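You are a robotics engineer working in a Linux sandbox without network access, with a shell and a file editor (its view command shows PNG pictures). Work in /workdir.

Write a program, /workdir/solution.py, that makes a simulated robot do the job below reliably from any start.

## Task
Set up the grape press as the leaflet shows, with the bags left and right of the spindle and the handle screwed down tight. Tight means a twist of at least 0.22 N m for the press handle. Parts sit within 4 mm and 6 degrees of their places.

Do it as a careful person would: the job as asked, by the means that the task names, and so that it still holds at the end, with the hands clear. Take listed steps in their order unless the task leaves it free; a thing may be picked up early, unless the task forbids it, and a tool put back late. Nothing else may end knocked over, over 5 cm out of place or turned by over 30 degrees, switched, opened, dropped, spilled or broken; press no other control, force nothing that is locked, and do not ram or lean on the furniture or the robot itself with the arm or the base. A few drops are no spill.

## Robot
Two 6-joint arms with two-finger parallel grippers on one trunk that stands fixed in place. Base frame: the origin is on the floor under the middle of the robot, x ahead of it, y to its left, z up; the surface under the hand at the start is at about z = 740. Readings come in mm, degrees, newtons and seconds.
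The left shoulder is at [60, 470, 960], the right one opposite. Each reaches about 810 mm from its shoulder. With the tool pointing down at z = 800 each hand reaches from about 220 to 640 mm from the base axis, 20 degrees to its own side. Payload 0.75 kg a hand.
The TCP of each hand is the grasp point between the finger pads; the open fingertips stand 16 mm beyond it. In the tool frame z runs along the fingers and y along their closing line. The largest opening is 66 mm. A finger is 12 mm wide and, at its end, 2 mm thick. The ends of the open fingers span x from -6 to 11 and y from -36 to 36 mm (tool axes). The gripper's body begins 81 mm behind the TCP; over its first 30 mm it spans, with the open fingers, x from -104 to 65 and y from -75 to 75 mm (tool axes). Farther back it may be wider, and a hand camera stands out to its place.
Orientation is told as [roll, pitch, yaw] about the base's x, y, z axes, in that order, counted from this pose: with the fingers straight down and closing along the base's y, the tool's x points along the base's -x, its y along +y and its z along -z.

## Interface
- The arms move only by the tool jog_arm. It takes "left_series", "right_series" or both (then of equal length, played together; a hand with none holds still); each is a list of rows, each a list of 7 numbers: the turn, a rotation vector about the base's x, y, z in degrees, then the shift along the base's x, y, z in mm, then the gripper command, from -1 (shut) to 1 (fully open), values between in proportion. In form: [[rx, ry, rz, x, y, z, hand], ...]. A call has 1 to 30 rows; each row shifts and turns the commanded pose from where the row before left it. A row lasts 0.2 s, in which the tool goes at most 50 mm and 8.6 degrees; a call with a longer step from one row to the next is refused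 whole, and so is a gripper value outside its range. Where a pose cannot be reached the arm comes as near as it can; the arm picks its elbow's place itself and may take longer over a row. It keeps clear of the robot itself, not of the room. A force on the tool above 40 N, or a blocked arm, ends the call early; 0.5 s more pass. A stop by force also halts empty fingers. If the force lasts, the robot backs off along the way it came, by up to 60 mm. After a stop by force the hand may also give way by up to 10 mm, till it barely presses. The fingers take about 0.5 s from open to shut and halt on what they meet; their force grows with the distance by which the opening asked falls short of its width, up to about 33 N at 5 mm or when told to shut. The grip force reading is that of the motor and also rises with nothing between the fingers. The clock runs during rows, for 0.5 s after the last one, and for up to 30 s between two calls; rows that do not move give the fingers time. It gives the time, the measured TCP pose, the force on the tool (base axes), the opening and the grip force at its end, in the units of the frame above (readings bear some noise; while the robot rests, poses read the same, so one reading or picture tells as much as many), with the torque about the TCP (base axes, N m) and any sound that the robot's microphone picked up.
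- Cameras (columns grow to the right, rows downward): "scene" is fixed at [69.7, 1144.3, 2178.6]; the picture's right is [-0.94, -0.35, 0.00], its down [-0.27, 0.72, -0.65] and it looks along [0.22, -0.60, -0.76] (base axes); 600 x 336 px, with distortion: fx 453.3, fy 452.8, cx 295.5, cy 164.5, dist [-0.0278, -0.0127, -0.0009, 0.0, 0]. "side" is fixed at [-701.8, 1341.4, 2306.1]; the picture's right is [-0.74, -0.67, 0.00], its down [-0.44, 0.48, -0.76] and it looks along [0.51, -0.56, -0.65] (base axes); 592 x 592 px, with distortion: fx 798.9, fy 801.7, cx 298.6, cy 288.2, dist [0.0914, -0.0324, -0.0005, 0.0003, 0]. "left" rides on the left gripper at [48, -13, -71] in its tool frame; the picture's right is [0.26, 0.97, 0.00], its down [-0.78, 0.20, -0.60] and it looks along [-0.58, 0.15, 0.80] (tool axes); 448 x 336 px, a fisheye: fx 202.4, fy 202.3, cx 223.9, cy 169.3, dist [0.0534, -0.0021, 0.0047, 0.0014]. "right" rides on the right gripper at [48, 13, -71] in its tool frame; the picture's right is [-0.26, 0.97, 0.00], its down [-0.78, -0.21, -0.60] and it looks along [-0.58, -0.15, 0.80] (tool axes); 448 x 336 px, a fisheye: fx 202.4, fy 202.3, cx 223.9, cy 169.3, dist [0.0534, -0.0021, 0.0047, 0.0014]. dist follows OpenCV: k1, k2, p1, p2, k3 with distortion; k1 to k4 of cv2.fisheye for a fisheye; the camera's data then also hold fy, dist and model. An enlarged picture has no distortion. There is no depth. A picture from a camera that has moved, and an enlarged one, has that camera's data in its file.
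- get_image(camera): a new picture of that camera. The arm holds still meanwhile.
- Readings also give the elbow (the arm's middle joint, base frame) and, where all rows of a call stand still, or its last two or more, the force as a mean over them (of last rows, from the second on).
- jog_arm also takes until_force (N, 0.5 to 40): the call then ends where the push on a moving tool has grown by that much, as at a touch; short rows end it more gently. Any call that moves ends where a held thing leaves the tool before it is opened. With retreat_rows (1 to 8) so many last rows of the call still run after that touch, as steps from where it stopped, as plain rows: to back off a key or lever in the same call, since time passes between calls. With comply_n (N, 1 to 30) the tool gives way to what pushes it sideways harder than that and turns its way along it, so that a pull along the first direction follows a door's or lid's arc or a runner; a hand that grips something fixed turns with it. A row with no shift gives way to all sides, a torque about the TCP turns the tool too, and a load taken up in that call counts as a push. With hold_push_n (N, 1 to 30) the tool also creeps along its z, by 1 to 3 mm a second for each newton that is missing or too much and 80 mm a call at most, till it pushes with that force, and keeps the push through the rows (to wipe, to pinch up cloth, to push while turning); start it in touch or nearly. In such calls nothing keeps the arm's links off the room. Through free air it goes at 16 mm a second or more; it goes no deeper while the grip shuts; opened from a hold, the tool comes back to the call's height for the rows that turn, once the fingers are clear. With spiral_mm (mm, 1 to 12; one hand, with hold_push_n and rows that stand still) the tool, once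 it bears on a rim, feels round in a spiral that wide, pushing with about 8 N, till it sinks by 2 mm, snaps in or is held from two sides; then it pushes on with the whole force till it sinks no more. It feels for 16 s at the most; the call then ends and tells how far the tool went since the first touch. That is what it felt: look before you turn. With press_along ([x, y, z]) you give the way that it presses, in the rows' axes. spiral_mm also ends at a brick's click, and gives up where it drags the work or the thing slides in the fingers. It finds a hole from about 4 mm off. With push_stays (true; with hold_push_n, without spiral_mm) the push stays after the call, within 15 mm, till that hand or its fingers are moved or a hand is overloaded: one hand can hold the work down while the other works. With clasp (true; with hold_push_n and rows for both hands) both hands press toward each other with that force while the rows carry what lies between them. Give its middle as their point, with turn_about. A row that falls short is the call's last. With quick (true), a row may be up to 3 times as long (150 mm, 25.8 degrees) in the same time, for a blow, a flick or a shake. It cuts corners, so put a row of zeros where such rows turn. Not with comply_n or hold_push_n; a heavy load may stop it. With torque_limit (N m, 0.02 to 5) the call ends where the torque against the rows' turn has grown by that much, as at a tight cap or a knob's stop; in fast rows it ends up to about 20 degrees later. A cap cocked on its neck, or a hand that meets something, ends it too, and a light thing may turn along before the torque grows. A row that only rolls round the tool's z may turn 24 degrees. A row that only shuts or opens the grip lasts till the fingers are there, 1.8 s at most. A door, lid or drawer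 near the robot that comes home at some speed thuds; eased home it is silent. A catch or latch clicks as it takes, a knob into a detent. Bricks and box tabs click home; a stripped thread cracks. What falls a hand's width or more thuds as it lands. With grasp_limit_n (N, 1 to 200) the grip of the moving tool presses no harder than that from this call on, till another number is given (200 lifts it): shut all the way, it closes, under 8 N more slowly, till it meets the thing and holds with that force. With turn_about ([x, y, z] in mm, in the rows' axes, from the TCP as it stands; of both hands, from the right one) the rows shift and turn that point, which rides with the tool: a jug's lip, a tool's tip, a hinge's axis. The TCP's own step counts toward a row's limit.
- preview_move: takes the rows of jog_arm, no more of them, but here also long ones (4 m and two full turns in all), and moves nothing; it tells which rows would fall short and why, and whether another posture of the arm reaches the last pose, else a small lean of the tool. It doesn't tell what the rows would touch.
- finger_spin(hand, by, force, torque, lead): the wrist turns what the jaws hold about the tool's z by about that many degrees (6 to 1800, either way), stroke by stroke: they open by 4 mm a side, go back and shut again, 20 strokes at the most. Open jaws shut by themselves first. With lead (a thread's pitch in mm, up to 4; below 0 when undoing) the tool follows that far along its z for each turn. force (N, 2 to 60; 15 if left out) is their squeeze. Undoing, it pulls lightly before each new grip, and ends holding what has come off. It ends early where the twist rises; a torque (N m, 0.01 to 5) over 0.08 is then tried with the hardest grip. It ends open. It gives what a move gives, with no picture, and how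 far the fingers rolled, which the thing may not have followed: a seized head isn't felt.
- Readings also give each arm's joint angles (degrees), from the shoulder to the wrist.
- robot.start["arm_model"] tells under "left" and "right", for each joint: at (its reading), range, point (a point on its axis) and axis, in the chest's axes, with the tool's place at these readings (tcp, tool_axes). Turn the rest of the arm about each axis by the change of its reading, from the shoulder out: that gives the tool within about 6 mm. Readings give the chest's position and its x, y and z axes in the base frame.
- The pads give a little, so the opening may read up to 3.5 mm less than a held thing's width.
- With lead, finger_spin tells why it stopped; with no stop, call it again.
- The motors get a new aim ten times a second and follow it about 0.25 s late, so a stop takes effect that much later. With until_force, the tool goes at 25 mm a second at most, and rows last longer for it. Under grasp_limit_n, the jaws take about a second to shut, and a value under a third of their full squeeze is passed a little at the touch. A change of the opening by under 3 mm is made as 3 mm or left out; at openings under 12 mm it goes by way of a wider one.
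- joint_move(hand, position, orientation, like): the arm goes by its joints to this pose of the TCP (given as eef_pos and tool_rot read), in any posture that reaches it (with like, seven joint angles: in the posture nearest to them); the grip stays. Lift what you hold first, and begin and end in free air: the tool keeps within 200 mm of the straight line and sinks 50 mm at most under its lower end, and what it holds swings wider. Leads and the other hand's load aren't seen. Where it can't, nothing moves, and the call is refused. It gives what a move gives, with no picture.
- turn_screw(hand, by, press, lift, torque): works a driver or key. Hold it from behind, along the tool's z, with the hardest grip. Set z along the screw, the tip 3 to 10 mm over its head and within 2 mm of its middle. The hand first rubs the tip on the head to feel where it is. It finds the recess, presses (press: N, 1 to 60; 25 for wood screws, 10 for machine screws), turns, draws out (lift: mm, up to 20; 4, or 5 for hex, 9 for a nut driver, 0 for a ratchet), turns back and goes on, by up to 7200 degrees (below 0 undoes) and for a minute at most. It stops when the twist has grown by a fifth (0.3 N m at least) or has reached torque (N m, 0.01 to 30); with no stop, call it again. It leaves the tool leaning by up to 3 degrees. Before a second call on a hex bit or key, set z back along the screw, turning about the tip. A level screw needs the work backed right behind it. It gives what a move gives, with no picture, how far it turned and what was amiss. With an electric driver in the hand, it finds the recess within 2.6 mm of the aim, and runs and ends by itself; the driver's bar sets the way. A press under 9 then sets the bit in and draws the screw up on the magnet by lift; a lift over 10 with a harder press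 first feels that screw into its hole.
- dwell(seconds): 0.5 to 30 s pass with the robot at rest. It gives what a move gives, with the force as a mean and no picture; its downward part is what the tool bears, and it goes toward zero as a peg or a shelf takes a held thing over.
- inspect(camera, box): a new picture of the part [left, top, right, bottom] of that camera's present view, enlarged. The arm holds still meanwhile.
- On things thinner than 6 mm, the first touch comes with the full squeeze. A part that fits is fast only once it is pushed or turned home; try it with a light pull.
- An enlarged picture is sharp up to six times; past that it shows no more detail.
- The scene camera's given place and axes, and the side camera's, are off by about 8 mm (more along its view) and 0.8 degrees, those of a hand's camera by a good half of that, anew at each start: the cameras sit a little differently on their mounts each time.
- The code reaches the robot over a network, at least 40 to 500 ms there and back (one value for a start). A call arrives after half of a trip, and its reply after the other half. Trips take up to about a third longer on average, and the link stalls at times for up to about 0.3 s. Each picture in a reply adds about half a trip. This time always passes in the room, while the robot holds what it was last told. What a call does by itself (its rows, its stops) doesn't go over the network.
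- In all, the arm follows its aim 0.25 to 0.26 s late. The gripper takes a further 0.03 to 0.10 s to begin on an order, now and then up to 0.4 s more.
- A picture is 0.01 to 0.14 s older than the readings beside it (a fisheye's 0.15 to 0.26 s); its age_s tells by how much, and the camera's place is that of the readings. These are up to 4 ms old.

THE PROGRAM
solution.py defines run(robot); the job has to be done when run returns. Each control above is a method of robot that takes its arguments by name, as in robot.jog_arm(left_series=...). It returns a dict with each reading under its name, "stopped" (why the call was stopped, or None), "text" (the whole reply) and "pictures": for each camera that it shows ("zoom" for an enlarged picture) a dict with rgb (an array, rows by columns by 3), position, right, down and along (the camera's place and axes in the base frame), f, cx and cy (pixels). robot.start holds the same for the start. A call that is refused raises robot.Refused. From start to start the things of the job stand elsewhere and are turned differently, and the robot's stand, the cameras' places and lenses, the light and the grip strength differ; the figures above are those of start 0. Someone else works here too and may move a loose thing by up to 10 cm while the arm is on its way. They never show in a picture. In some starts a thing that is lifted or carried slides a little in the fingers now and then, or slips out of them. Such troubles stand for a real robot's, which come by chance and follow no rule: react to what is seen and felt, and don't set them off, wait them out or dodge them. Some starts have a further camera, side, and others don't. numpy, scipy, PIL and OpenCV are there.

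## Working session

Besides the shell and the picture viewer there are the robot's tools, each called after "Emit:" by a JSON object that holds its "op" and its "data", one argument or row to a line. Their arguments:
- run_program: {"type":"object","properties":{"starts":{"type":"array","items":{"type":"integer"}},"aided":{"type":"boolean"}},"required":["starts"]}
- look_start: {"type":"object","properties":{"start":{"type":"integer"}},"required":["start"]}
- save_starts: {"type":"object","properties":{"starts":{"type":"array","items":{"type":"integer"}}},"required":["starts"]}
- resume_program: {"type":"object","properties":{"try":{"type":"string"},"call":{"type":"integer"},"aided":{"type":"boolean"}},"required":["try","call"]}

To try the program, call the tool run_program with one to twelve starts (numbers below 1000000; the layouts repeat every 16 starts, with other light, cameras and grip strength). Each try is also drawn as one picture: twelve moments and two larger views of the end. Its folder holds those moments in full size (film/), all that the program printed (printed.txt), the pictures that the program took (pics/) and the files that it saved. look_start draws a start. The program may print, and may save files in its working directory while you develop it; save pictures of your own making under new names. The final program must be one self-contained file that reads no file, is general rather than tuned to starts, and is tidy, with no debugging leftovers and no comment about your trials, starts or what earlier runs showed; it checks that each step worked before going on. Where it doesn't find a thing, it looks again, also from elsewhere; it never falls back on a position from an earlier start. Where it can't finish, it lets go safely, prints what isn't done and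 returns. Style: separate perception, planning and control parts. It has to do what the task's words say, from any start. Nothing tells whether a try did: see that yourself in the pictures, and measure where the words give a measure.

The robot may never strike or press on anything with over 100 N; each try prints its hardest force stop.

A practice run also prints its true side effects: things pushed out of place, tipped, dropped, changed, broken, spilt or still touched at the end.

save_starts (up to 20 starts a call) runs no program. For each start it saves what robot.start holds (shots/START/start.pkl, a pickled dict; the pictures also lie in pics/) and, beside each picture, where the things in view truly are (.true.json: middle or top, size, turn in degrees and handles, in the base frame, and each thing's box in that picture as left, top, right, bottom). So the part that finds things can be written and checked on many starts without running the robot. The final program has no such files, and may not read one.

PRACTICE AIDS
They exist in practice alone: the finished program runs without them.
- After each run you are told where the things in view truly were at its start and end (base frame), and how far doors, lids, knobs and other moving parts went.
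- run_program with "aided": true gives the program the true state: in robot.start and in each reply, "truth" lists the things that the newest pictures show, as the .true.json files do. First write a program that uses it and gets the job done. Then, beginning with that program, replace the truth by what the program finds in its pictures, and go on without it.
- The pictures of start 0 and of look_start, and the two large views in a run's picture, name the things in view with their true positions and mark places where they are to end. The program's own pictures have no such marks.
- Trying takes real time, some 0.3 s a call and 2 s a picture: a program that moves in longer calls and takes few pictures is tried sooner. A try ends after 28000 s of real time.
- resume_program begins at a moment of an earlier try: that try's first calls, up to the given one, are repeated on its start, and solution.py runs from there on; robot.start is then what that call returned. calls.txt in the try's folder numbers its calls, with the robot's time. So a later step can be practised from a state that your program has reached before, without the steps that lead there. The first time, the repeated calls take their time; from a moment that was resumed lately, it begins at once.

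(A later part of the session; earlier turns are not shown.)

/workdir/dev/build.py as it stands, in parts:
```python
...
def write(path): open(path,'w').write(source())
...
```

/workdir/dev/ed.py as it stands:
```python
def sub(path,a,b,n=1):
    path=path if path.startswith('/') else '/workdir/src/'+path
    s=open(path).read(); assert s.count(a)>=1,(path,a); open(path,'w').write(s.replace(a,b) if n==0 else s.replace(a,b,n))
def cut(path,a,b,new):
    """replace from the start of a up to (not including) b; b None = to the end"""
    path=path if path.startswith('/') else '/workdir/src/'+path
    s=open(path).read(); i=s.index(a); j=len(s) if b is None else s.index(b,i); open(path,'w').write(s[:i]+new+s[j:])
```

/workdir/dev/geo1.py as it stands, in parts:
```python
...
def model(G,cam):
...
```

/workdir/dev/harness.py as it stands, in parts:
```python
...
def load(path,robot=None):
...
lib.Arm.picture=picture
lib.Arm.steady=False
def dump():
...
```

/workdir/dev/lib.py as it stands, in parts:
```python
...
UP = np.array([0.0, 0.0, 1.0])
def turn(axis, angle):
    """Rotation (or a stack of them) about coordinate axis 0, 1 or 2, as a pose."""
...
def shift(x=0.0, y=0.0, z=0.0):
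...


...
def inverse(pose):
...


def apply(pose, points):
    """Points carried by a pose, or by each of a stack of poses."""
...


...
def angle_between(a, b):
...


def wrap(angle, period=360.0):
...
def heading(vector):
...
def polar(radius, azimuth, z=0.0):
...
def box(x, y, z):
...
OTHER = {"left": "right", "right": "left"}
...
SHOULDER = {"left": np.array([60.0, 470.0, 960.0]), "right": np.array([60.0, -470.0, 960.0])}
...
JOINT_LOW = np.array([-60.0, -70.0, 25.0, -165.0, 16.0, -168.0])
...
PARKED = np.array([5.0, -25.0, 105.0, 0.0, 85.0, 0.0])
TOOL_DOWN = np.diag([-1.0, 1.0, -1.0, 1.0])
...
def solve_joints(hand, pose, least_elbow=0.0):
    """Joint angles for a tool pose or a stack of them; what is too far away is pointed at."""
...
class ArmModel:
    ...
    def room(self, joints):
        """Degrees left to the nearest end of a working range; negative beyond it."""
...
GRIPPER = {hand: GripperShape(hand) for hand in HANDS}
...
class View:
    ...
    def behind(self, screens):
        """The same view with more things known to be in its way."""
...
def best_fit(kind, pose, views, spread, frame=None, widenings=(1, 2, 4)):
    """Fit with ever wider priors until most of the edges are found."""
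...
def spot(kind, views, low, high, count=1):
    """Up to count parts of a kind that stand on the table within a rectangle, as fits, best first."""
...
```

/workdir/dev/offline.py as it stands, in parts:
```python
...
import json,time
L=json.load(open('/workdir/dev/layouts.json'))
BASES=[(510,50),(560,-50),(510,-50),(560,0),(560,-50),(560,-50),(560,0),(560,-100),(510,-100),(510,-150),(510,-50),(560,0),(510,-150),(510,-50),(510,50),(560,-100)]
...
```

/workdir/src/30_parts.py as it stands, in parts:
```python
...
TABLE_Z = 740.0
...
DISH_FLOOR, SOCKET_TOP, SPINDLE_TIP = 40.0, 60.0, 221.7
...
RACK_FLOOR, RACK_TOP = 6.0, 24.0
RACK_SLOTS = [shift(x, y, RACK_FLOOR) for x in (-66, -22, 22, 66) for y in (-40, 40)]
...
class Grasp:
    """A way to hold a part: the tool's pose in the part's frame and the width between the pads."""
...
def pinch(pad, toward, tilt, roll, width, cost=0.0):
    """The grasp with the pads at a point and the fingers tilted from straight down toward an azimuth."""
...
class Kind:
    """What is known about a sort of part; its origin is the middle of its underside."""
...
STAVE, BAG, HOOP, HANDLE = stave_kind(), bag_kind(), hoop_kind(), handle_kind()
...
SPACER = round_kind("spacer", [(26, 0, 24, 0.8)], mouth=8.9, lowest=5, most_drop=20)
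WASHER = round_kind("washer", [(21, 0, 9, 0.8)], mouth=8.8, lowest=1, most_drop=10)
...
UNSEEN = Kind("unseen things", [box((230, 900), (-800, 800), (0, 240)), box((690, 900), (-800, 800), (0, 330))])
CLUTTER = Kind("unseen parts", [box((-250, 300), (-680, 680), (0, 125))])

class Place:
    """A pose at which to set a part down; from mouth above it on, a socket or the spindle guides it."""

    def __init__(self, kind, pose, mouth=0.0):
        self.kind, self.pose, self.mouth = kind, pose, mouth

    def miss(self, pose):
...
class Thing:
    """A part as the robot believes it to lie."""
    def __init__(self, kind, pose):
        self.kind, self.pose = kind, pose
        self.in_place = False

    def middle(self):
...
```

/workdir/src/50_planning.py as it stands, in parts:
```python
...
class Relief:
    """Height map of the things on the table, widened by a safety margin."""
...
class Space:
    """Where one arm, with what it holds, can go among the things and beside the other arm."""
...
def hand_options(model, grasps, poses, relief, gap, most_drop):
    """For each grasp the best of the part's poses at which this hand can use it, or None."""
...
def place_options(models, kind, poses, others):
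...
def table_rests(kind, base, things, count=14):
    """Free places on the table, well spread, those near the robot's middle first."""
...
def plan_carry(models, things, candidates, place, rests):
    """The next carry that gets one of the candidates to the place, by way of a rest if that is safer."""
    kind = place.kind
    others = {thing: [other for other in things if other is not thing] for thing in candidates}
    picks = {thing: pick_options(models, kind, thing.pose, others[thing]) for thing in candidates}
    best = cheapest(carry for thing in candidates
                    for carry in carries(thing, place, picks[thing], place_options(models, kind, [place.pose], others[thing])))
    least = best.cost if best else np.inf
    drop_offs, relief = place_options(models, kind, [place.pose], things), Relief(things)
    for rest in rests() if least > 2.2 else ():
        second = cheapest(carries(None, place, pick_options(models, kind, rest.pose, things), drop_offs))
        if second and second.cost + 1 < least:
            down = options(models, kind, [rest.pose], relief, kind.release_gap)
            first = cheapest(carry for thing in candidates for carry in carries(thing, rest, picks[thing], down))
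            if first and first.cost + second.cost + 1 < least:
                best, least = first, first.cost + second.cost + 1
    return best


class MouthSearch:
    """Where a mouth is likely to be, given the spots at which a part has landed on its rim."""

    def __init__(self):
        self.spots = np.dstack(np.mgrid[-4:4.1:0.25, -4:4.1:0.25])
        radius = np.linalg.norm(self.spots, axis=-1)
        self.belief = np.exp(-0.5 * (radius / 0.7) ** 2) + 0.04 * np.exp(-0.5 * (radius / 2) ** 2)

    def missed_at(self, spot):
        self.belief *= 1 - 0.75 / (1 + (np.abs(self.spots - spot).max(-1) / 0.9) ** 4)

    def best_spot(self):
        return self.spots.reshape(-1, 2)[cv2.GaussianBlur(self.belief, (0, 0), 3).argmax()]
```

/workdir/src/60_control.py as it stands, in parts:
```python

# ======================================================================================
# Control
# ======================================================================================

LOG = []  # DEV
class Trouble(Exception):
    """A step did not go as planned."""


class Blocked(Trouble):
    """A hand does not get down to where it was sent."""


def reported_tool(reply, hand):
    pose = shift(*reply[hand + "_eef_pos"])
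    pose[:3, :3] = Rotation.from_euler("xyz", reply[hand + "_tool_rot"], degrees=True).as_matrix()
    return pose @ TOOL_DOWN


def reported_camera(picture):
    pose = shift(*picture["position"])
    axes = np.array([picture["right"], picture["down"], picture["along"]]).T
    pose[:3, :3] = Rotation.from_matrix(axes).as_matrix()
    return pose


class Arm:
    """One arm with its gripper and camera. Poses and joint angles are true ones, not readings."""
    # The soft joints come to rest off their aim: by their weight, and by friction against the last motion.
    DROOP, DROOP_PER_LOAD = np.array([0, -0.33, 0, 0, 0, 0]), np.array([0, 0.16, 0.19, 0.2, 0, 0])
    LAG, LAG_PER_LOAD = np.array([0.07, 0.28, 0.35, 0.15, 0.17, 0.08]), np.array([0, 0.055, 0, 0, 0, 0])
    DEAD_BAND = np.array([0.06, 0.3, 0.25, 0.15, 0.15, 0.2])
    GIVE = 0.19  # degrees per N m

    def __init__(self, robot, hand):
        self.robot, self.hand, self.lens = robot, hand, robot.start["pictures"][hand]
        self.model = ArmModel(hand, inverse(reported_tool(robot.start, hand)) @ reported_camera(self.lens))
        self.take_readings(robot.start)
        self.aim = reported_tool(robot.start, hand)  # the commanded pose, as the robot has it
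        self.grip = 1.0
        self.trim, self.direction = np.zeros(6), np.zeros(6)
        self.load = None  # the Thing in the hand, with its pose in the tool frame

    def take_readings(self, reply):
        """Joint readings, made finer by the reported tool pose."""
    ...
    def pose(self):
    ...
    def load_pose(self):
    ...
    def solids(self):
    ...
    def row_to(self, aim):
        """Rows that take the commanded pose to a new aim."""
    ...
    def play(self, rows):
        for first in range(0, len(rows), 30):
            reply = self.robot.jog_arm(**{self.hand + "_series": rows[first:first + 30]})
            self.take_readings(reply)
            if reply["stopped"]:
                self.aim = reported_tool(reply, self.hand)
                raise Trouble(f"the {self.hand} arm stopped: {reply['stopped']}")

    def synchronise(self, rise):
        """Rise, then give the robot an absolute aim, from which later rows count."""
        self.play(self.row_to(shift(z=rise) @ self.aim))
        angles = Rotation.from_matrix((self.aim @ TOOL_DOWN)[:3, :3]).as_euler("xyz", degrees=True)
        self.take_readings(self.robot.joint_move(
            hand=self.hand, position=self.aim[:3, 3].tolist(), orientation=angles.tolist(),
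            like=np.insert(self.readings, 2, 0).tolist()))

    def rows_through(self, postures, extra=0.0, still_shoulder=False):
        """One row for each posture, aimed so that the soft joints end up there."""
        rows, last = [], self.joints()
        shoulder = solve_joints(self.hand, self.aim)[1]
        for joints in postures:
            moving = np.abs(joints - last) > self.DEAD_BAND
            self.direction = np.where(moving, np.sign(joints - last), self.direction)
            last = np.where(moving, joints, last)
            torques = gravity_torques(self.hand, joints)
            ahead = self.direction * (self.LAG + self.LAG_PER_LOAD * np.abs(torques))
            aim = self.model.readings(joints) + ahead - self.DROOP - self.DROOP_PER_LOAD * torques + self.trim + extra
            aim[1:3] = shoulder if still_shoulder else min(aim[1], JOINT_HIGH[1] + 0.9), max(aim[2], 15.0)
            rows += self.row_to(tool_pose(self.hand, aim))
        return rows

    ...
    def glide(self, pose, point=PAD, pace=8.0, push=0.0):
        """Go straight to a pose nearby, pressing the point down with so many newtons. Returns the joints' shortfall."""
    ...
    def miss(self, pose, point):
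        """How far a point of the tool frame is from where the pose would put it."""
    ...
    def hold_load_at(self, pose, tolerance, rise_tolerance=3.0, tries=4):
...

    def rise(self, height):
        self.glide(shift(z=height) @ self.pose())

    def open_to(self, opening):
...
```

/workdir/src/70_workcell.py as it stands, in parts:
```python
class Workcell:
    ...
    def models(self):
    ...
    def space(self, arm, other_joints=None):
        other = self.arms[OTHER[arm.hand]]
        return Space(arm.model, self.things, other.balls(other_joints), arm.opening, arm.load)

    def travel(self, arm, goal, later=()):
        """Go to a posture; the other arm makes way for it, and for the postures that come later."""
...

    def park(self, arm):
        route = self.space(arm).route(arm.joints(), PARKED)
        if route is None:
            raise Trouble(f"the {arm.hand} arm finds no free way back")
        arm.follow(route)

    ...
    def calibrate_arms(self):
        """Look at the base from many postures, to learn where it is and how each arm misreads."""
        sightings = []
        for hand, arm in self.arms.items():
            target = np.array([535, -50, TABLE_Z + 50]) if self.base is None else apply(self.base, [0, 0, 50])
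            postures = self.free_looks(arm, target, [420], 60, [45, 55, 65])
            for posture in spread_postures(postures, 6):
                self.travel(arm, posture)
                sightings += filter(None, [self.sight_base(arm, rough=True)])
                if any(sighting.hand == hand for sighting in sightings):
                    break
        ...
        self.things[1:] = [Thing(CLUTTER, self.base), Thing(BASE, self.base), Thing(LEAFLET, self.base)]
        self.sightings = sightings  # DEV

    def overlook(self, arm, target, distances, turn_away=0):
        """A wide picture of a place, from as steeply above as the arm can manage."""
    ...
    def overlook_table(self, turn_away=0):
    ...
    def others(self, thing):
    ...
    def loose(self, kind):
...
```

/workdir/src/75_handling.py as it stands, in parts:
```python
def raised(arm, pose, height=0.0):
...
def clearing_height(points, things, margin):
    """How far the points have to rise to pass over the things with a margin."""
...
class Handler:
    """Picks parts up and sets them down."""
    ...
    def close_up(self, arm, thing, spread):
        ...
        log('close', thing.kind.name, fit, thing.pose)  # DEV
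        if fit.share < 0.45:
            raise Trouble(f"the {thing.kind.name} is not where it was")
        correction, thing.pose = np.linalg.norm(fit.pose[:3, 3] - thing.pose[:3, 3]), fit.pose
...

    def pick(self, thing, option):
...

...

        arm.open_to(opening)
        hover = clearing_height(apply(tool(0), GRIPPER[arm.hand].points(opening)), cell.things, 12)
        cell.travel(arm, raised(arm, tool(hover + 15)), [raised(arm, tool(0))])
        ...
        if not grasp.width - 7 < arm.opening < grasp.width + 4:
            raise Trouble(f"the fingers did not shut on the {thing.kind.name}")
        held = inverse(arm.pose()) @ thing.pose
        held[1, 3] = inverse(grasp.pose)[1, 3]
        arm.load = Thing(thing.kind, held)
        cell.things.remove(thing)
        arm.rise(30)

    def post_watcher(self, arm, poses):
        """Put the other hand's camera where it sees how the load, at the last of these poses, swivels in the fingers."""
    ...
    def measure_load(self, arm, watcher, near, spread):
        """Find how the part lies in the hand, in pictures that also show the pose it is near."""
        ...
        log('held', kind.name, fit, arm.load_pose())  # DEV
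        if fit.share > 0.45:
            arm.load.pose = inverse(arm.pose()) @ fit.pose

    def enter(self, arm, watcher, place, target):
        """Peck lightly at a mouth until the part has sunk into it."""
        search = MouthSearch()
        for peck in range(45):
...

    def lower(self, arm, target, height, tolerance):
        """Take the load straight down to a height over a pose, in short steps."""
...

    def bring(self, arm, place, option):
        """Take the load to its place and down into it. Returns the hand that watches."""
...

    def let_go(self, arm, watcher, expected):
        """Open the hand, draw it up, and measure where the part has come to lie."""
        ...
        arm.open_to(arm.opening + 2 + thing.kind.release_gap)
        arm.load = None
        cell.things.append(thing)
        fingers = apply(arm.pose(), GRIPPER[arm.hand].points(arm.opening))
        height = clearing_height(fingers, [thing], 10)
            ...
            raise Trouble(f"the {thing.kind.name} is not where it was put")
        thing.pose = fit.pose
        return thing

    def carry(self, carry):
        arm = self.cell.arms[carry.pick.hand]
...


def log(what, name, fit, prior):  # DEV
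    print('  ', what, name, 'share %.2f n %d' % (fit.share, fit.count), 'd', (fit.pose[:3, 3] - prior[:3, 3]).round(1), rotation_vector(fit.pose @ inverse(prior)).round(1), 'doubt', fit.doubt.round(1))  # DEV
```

```bash
cd /workdir; cat > /tmp/e.py <<'EOF'
import sys; sys.path.insert(0,'/workdir/dev')
from ed import *
# ---- parts
sub('30_parts.py','''    def __init__(self, kind, pose, mouth=0.0):
        self.kind, self.pose, self.mouth = kind, pose, mouth
''','''    def __init__(self, kind, pose, mouth=0.0, yaws=(0,)):
        self.kind, self.pose, self.mouth = kind, pose, mouth
        self.poses = [pose @ turn(2, yaw) for yaw in yaws]
''')
sub('30_parts.py','        self.in_place = False\n','        self.in_place = self.lost = False\n')
sub('30_parts.py','''CLUTTER = Kind(''','''MOVED = Kind("parts that someone may have moved", [box((-250, 300), (-680, 680), (0, 60))])
CLUTTER = Kind(''')
# ---- planning
sub('50_planning.py','place_options(models, kind, [place.pose], others[thing])','place_options(models, kind, place.poses, others[thing])')
sub('50_planning.py','place_options(models, kind, [place.pose], things)','place_options(models, kind, place.poses, things)')
sub('50_planning.py','class MouthSearch:','''def plan_drop_off(arm, things, places):
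    """The best of the places for what an arm holds, as it holds it, and how to set it down there; or None."""
    kind, relief = arm.load.kind, Relief(things)
    grasp = Grasp(inverse(arm.load.pose), arm.opening + 1)
    choices = [(place, hand_options(arm.model, [grasp], [pose @ twist for pose in place.poses for twist in kind.turns], relief,
                                    kind.release_gap, kind.most_drop if place.mouth or kind is BAG else 0)[0]) for place in places]
    return min((choice for choice in choices if choice[1]), key=lambda choice: choice[1].cost, default=None)


class Crank:
    """Strokes of a shut fingertip that turn the handle clockwise, on the side of the spindle that faces the arm.

    A sweep is the fingertip's clockwise angle round the spindle, counted from the direction of the shoulder.
    """
    RADIUS, LAST_SWEEP, BEHIND = 46.0, 125.0, 33.0

    def __init__(self, model, base):
        self.hand, self.axis = model.hand, base[:3, 3]
        self.near = heading(SHOULDER[self.hand] - self.axis)
        for self.tilt in range(25, 66, 5):
            poses = [self.tool(sweep, SPINDLE_TIP + lift) for sweep in (-85, 0, self.LAST_SWEEP) for lift in (-20, 45)]
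            joints = solve_joints(self.hand, np.array(poses))
            if model.room(joints).min() > 3 and joints[:, 2].min() > 36:
                break

    def tool(self, sweep, level):
        """The tool's pose with the fingertip at a sweep, and at a level over the table."""
        pad = self.axis + polar(self.RADIUS, self.near - sweep, level)
        return pinch(pad, self.near + 180 - 0.33 * (sweep - 30), self.tilt, 0, 0).pose

    def first_sweep(self, handle):
        """Where the fingertip has to come down to be behind the next arm of the handle."""
        return wrap(self.near - heading(handle[:3, 0]) - 35, 180) + 35 - self.BEHIND


class MouthSearch:''')
# ---- control
cut('60_control.py','    def synchronise(','    def rows_through(','''    def synchronise(self, rise):
        """Rise, then give the robot an absolute aim, from which later rows count."""
        self.play(self.row_to(shift(z=rise) @ self.aim))
        angles = Rotation.from_matrix((self.aim @ TOOL_DOWN)[:3, :3]).as_euler("xyz", degrees=True)
        try:
            self.take_readings(self.robot.joint_move(
                hand=self.hand, position=self.aim[:3, 3].tolist(), orientation=angles.tolist(),
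                like=np.insert(self.readings, 2, 0).tolist()))
        except self.robot.Refused as refusal:
            print(f"The {self.hand} arm goes on from its reckoned aim: {refusal}")
        self.interrupted = False

''')
sub('60_control.py','''                self.aim = reported_tool(reply, self.hand)
''','''                self.aim, self.interrupted = reported_tool(reply, self.hand), True
''')
sub('60_control.py','        self.grip = 1.0\n','        self.grip, self.interrupted = 1.0, False\n')
sub('60_control.py','''    def rise(self, height):''','''    def trace(self, poses):
        """Pass through the poses, one to a row."""
        postures = list(solve_joints(self.hand, np.array(poses), JOINT_LOW[2] - 4))
        self.play(self.rows_through(postures + postures[-1:]))

    def rise(self, height):''')
sub('/workdir/dev/harness.py','lib.Arm.steady=False','lib.Arm.interrupted=False; lib.Thing.lost=False')
# ---- workcell
sub('70_workcell.py','''        return Space(arm.model, self.things, other.balls''','''        things = self.things if self.base is None else self.things + [Thing(MOVED, self.base)]
        return Space(arm.model, things, other.balls''')
sub('70_workcell.py',"        self.sightings = sightings  # DEV\n","")
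open('/workdir/src/70_workcell.py','a').write('''
    def find_again(self, thing):
        """Look for a part round where it was last, from several sides, and then all over the table."""
        screens = self.screens(but=[thing, *self.arms.values()])
        last, views = thing.middle(), []

        def search(middle, reach):
            seen = [view.behind(screens) for view in views]
            fit = best_fit(thing.kind, thing.pose, seen, [0.4, 0.4, 3, 3, 3, 1.5], widenings=[1])
            fits = [fit] if fit.share > 0.65 else spot(thing.kind, seen, middle[:2] - reach, middle[:2] + reach)
            if fits:
                log('again', thing.kind.name, fits[0], thing.pose)  # DEV
                thing.pose, thing.lost = fits[0].pose, False
            return bool(fits)

        nearer, farther = sorted(self.arms.values(), key=lambda arm: np.linalg.norm(SHOULDER[arm.hand] - last))
        for arm, turn_away in ((nearer, 0), (nearer, 25), (farther, 0)):
            self.park(self.arms[OTHER[arm.hand]])
            views += filter(None, [self.overlook(arm, last, [280, 350], turn_away)])
            if views and search(last, 180):
                return
        self.park(farther)
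        views += self.overlook_table()
        if not search(self.base[:3, 3], np.array([310, 650])):
            raise GiveUp(f"the {thing.kind.name} is not to be found standing on the table")
''')
sub('70_workcell.py','''    def park(self, arm):
''','''    def park(self, arm):
        if np.abs(arm.joints() - PARKED).max() < 5:
            return
''')
sub('60_control.py','class Blocked(Trouble):','class GiveUp(Exception):\n    """The job cannot be finished."""\n\n\nclass Blocked(Trouble):')
# ---- handling
sub('75_handling.py','''        if fit.share < 0.45:
            raise Trouble(f"the {thing.kind.name} is not where it was")''','''        if fit.share < 0.5:
            raise Trouble(f"the {thing.kind.name} is not where it was")''')
sub('75_handling.py','''        arm.open_to(opening)
        hover =''','''        thing.lost = True  # until the fingers are on it
        arm.open_to(opening)
        hover =''')
sub('75_handling.py','''            raise Trouble(f"the fingers did not shut on the {thing.kind.name}")''','''            arm.open_to(opening)
            raise Trouble(f"the fingers did not shut on the {thing.kind.name}")''')
sub('75_handling.py','        arm.load = Thing(thing.kind, held)\n','        arm.load, arm.held_width = Thing(thing.kind, held), arm.opening\n')
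sub('60_control.py','        self.load = None  # the Thing in the hand, with its pose in the tool frame\n','        self.load, self.held_width = None, 0.0  # the Thing in the hand, with its pose in the tool frame\n')
sub('75_handling.py','''        if fit.share > 0.45:
            arm.load.pose = inverse(arm.pose()) @ fit.pose
''','''        if fit.share > 0.45:
            slide = inverse(arm.load_pose()) @ fit.pose
            arm.load.pose = inverse(arm.pose()) @ fit.pose
            if angle_between(slide[:3, 2], UP) > 7 or np.linalg.norm(apply(slide, kind.middle) - kind.middle) > 8:
                raise Trouble(f"the {kind.name} has slid in the fingers")
''')
cut('75_handling.py','    def enter(','    def lower(','''    def peck(self, arm, mouth, deep):
        """Press the load lightly toward a pose at a mouth. Tells whether it sank that deep."""
        sunk = -1.0
        trail = [(arm.load_pose()[:3, 3] - mouth[:3, 3]).round(1)]  # DEV
        for push in (0, 3, 6, 6, 6):
            arm.glide(shift(z=-max(sunk + 2, 1)) @ mouth @ inverse(arm.load.pose), arm.load.pose[:3, 3], push=push)
            before, sunk = sunk, mouth[2, 3] - arm.load_pose()[2, 3]
            trail.append((arm.load_pose()[:3, 3] - mouth[:3, 3]).round(1))  # DEV
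            if sunk > deep or (push == 6 and sunk < max(1.5, before + 0.4)):
                break
        print('   peck', 'IN ' if sunk > deep else 'out', *trail)  # DEV
        return sunk > deep

    def enter(self, arm, watcher, place, target, deep=4.5):
        """Peck at a mouth until the load has sunk into it. Returns the target, moved to where it went in."""
        search, mouth = MouthSearch(), shift(z=place.mouth) @ target
        for attempt in range(24):
            if attempt % 3 == 0:
                self.measure_load(arm, watcher, shift(z=-10) @ mouth, [0.7, 1.2, 0.7, 1, 1, 1])
            aim = shift(*search.best_spot()) @ mouth
            arm.hold_load_at(shift(z=3.5) @ aim, 0.7, 2.0, tries=3)
            entered = self.peck(arm, aim, deep)
            landing = arm.load_pose()[:2, 3] - mouth[:2, 3]
            if entered:
                return shift(*landing) @ target
            search.missed_at(landing)
            arm.glide(shift(z=4.5) @ aim @ inverse(arm.load.pose), arm.load.pose[:3, 3])
        raise Trouble(f"the {place.kind.name} does not go in")

''')
cut('75_handling.py','    def bring(','    def let_go(','''    def approach(self, arm, place, target):
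        """Take the load to just over a place's mouth. Returns the hand that watches."""
        cell, tool = self.cell, target @ inverse(arm.load.pose)
        points = np.vstack([apply(target, place.kind.points), apply(tool, GRIPPER[arm.hand].points(arm.opening))])
        hover = max(clearing_height(points, cell.things, 10), place.mouth + 10)
        watcher = self.post_watcher(arm, [shift(z=height) @ target for height in (0, hover + 15, place.mouth + 10)])
        cell.travel(arm, raised(arm, tool, hover + 15))
        self.measure_load(arm, watcher, shift(z=hover - 20) @ target, [2, 4, 2, 3, 2, 3])
        arm.hold_load_at(shift(z=hover) @ target, 1.5)
        self.lower(arm, target, place.mouth + 7, 1.5)
        return watcher

    def set_down(self, arm, place, option):
        """Take the load to a place and leave it there. Returns it as it lies."""
        target = option.part_pose
        watcher = self.approach(arm, place, target)
        if place.mouth:
            self.lower(arm, self.enter(arm, watcher, place, target), option.drop + 1, 3.0)
        else:
            self.measure_load(arm, watcher, target, [0.7, 1.2, 0.7, 1, 1, 1])
            arm.hold_load_at(shift(z=option.drop + 2) @ target, 0.9, 1.6, tries=8)
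        print('   let go at', (arm.load_pose()[:3, 3] - target[:3, 3]).round(1))  # DEV
        return self.let_go(arm, watcher, target)

''')
sub('75_handling.py','''        arm.load = None
        cell.things.append(thing)
''','''        arm.load, thing.lost = None, True
        cell.things.append(thing)
''')
sub('75_handling.py','''        thing.pose = fit.pose
        return thing
''','''        thing.pose, thing.lost = fit.pose, False
        return thing
''')
cut('75_handling.py','    def carry(','def log(','''    def recover(self):
        """Get the hands up into free air after trouble, and note a load that has gone."""
        for arm in self.cell.arms.values():
            arm.take_readings(arm.robot.dwell(seconds=1.0))
            if arm.load and arm.opening < arm.held_width - 6:
                fallen = Thing(arm.load.kind, arm.load_pose())
                fallen.pose[2, 3], fallen.lost = TABLE_Z, True
                self.cell.things.append(fallen)
                arm.load = None
            if arm.interrupted:
                arm.synchronise(35)
            arm.trim = np.zeros(6)


''')
open('/workdir/src/80_task.py','w').write('''

# ======================================================================================
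# The task
# ======================================================================================

class Assembly:
    """Sets the press up, step by step."""

    def __init__(self, cell):
        self.cell, self.handler = cell, Handler(cell)

    def take(self, place, rests, failures):
        """Have a part in a hand for a place. Returns the arm, the place or rest to go to, and how."""
        cell = self.cell
        for arm in cell.arms.values():
            if arm.load:
                plan = failures < 3 and plan_drop_off(arm, cell.things, [place]) or plan_drop_off(arm, cell.things, rests())
                if not plan:
                    raise GiveUp(f"there is nowhere to put the {place.kind.name}")
                return (arm, *plan)
        for thing in cell.loose(place.kind):
            if thing.lost:
                cell.find_again(thing)
        carry = plan_carry(cell.models, cell.things, cell.loose(place.kind), place, rests)
        if carry is None:
            raise GiveUp(f"no hand can bring the {place.kind.name} to its place")
        print(place.kind.name, 'call', cell.arms['left'].robot.n, carry.pick.hand, 'tilt', round(angle_between(carry.pick.grasp.pose[:3, 2], -UP)), 'w', round(carry.pick.grasp.width), 'drop', round(carry.drop_off.drop), 'cost %.1f' % carry.cost, carry.place is place)  # DEV
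        self.handler.pick(carry.thing, carry.pick)
        return cell.arms[carry.pick.hand], carry.place, carry.drop_off

    def install(self, place, rests, finish=None):
        """Carry a part until one is seen to sit in the place, or until finish has put it there."""
        failures, troubled = 0, False
        for _ in range(12):
            try:
                if troubled:
                    self.handler.recover()
                troubled = False
                arm, destination, option = self.take(place, rests, failures)
                if destination is place and finish:
                    return finish(arm, place, option)
                thing = self.handler.set_down(arm, destination, option)
                if destination is not place:
                    failures = 0
                    continue
                distance, angle = place.miss(thing.pose)
                print(f"The {place.kind.name} sits {distance:.1f} mm and {angle:.1f} degrees from its place.")
                if distance < 2.8 and angle < 4.5:
                    thing.in_place = True
                    return thing
            except Trouble as trouble:
                print(f"Trying again: {trouble}.")
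                failures, troubled = failures + 1, True
        raise GiveUp(f"the {place.kind.name} does not get into its place")

    def rests(self, kind, later=()):
        """Where a part may be put down to be taken anew: a stave in a socket that is filled later."""
        if kind is STAVE:
            staves = [thing for thing in self.cell.things if thing.kind is STAVE]
            rack = next(thing for thing in self.cell.things if thing.kind is RACK)
            slots = [place for place in later if place.kind is STAVE]
            slots += [Place(STAVE, rack.pose @ slot, RACK_TOP - RACK_FLOOR) for slot in RACK_SLOTS]
            return [slot for slot in slots if all(slot.miss(stave.pose)[0] > 15 for stave in staves)]
        return table_rests(kind, self.cell.base, self.cell.things)
''')
EOF
python3 /tmp/e.py; python3 dev/build.py; cat > /tmp/t.py <<'EOF'
import sys; sys.path.insert(0,'/workdir/dev')
from exp import *
from offline import BASES
c=H.load('021_start9/done2')
def gap(solids,pts):
    best=1e9
    for s,p in solids:
        q=apply(inverse(p),pts); best=min(best,(q@s.planes[:,:3].T+s.planes[:,3]).max(1).min())
    return best
for b in sorted(set(BASES)):
    base=shift(*b,TABLE_Z); hand='left' if b[1]>0 else 'right'
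    k=Crank(c.models[hand],base); out=[]
    hub=197
    for s in (-88,-60,-30,0,30,60,90,125):
        tool=k.tool(s,hub+10); pts=apply(tool,GRIPPER[hand].points(0))
        lead=next(l for l in np.arange(60,-1,-1) if gap(Thing(HANDLE,base@shift(z=hub)@turn(2,k.near-s-l)).solids()[1:],pts)<0)
        g=gap(Thing(HANDLE,base@shift(z=hub)).solids()[:1]+Thing(WASHER,base@shift(z=hub-9)).solids()+Thing(SPACER,base@shift(z=hub-33)).solids(),pts)
        out.append(f'{s}: lead {lead} gap {g:.0f}')
    J=solve_joints(hand,np.array([k.tool(s,hub+10) for s in (-88,0,125)]))
    print(b,hand,k.tilt,' | '.join(out)); print(J.round())
EOF
python3 /tmp/t.py
```

```text
(510, -150) right 25 -88: lead 25 gap 19 | -60: lead 24 gap 19 | -30: lead 19 gap 19 | 0: lead 14 gap 19 | 30: lead 15 gap 19 | 60: lead 15 gap 19 | 90: lead 14 gap 20 | 125: lead 15 gap 18
[[ 24.  29.  71.  21.  65. -57.]
 [ 33.  15.  93.   7.  47. -16.]
 [ 45.  33.  65. -18.  64.  46.]]
(510, -100) right 25 -88: lead 25 gap 19 | -60: lead 24 gap 19 | -30: lead 19 gap 19 | 0: lead 14 gap 19 | 30: lead 15 gap 19 | 60: lead 15 gap 19 | 90: lead 14 gap 20 | 125: lead 15 gap 18
[[ 28.  36.  60.  20.  69. -55.]
 [ 38.  21.  85.   6.  50. -15.]
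 [ 48.  41.  51. -17.  69.  44.]]
(510, -50) right 35 -88: lead 34 gap 20 | -60: lead 28 gap 19 | -30: lead 20 gap 19 | 0: lead 14 gap 19 | 30: lead 13 gap 19 | 60: lead 13 gap 20 | 90: lead 11 gap 21 | 125: lead 12 gap 18
[[ 30.  39.  57.  30.  64. -61.]
 [ 40.  22.  86.  12.  38. -20.]
 [ 54.  43.  50. -26.  62.  49.]]
(510, 50) left 35 -88: lead 34 gap 20 | -60: lead 28 gap 20 | -30: lead 20 gap 19 | 0: lead 14 gap 19 | 30: lead 13 gap 19 | 60: lead 13 gap 20 | 90: lead 11 gap 21 | 125: lead 12 gap 18
[[ 56.  39.  57. -30.  64.  61.]
 [ 46.  22.  86. -12.  38.  20.]
 [ 33.  43.  50.  26.  62. -49.]]
(560, -100) right 40 -88: lead 37 gap 21 | -60: lead 28 gap 20 | -30: lead 20 gap 20 | 0: lead 14 gap 20 | 30: lead 12 gap 20 | 60: lead 11 gap 21 | 90: lead 10 gap 21 | 125: lead 10 gap 18
[[ 22.  39.  60.  36.  60. -66.]
 [ 34.  21.  90.  16.  31. -24.]
 [ 48.  42.  54. -32.  57.  54.]]
(560, -50) right 65 -88: lead 41 gap 21 | -60: lead 29 gap 21 | -30: lead 21 gap 21 | 0: lead 14 gap 21 | 30: lead 9 gap 21 | 60: lead 9 gap 21 | 90: lead 9 gap 21 | 125: lead 9 gap 18
[[  22.   43.   67.   73.   53.  -97.]
 [  36.   24.  101.  126.   16. -133.]
 [  55.   44.   65.  -73.   43.   91.]]
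(560, 0) right 65 -88: lead 41 gap 21 | -60: lead 29 gap 21 | -30: lead 21 gap 21 | 0: lead 14 gap 21 | 30: lead 9 gap 21 | 60: lead 9 gap 21 | 90: lead 9 gap 21 | 125: lead 9 gap 19
[[  26.   50.   53.   68.   54.  -88.]
 [  39.   29.   92.  114.   14. -120.]
 [  57.   52.   50.  -66.   45.   81.]]
```

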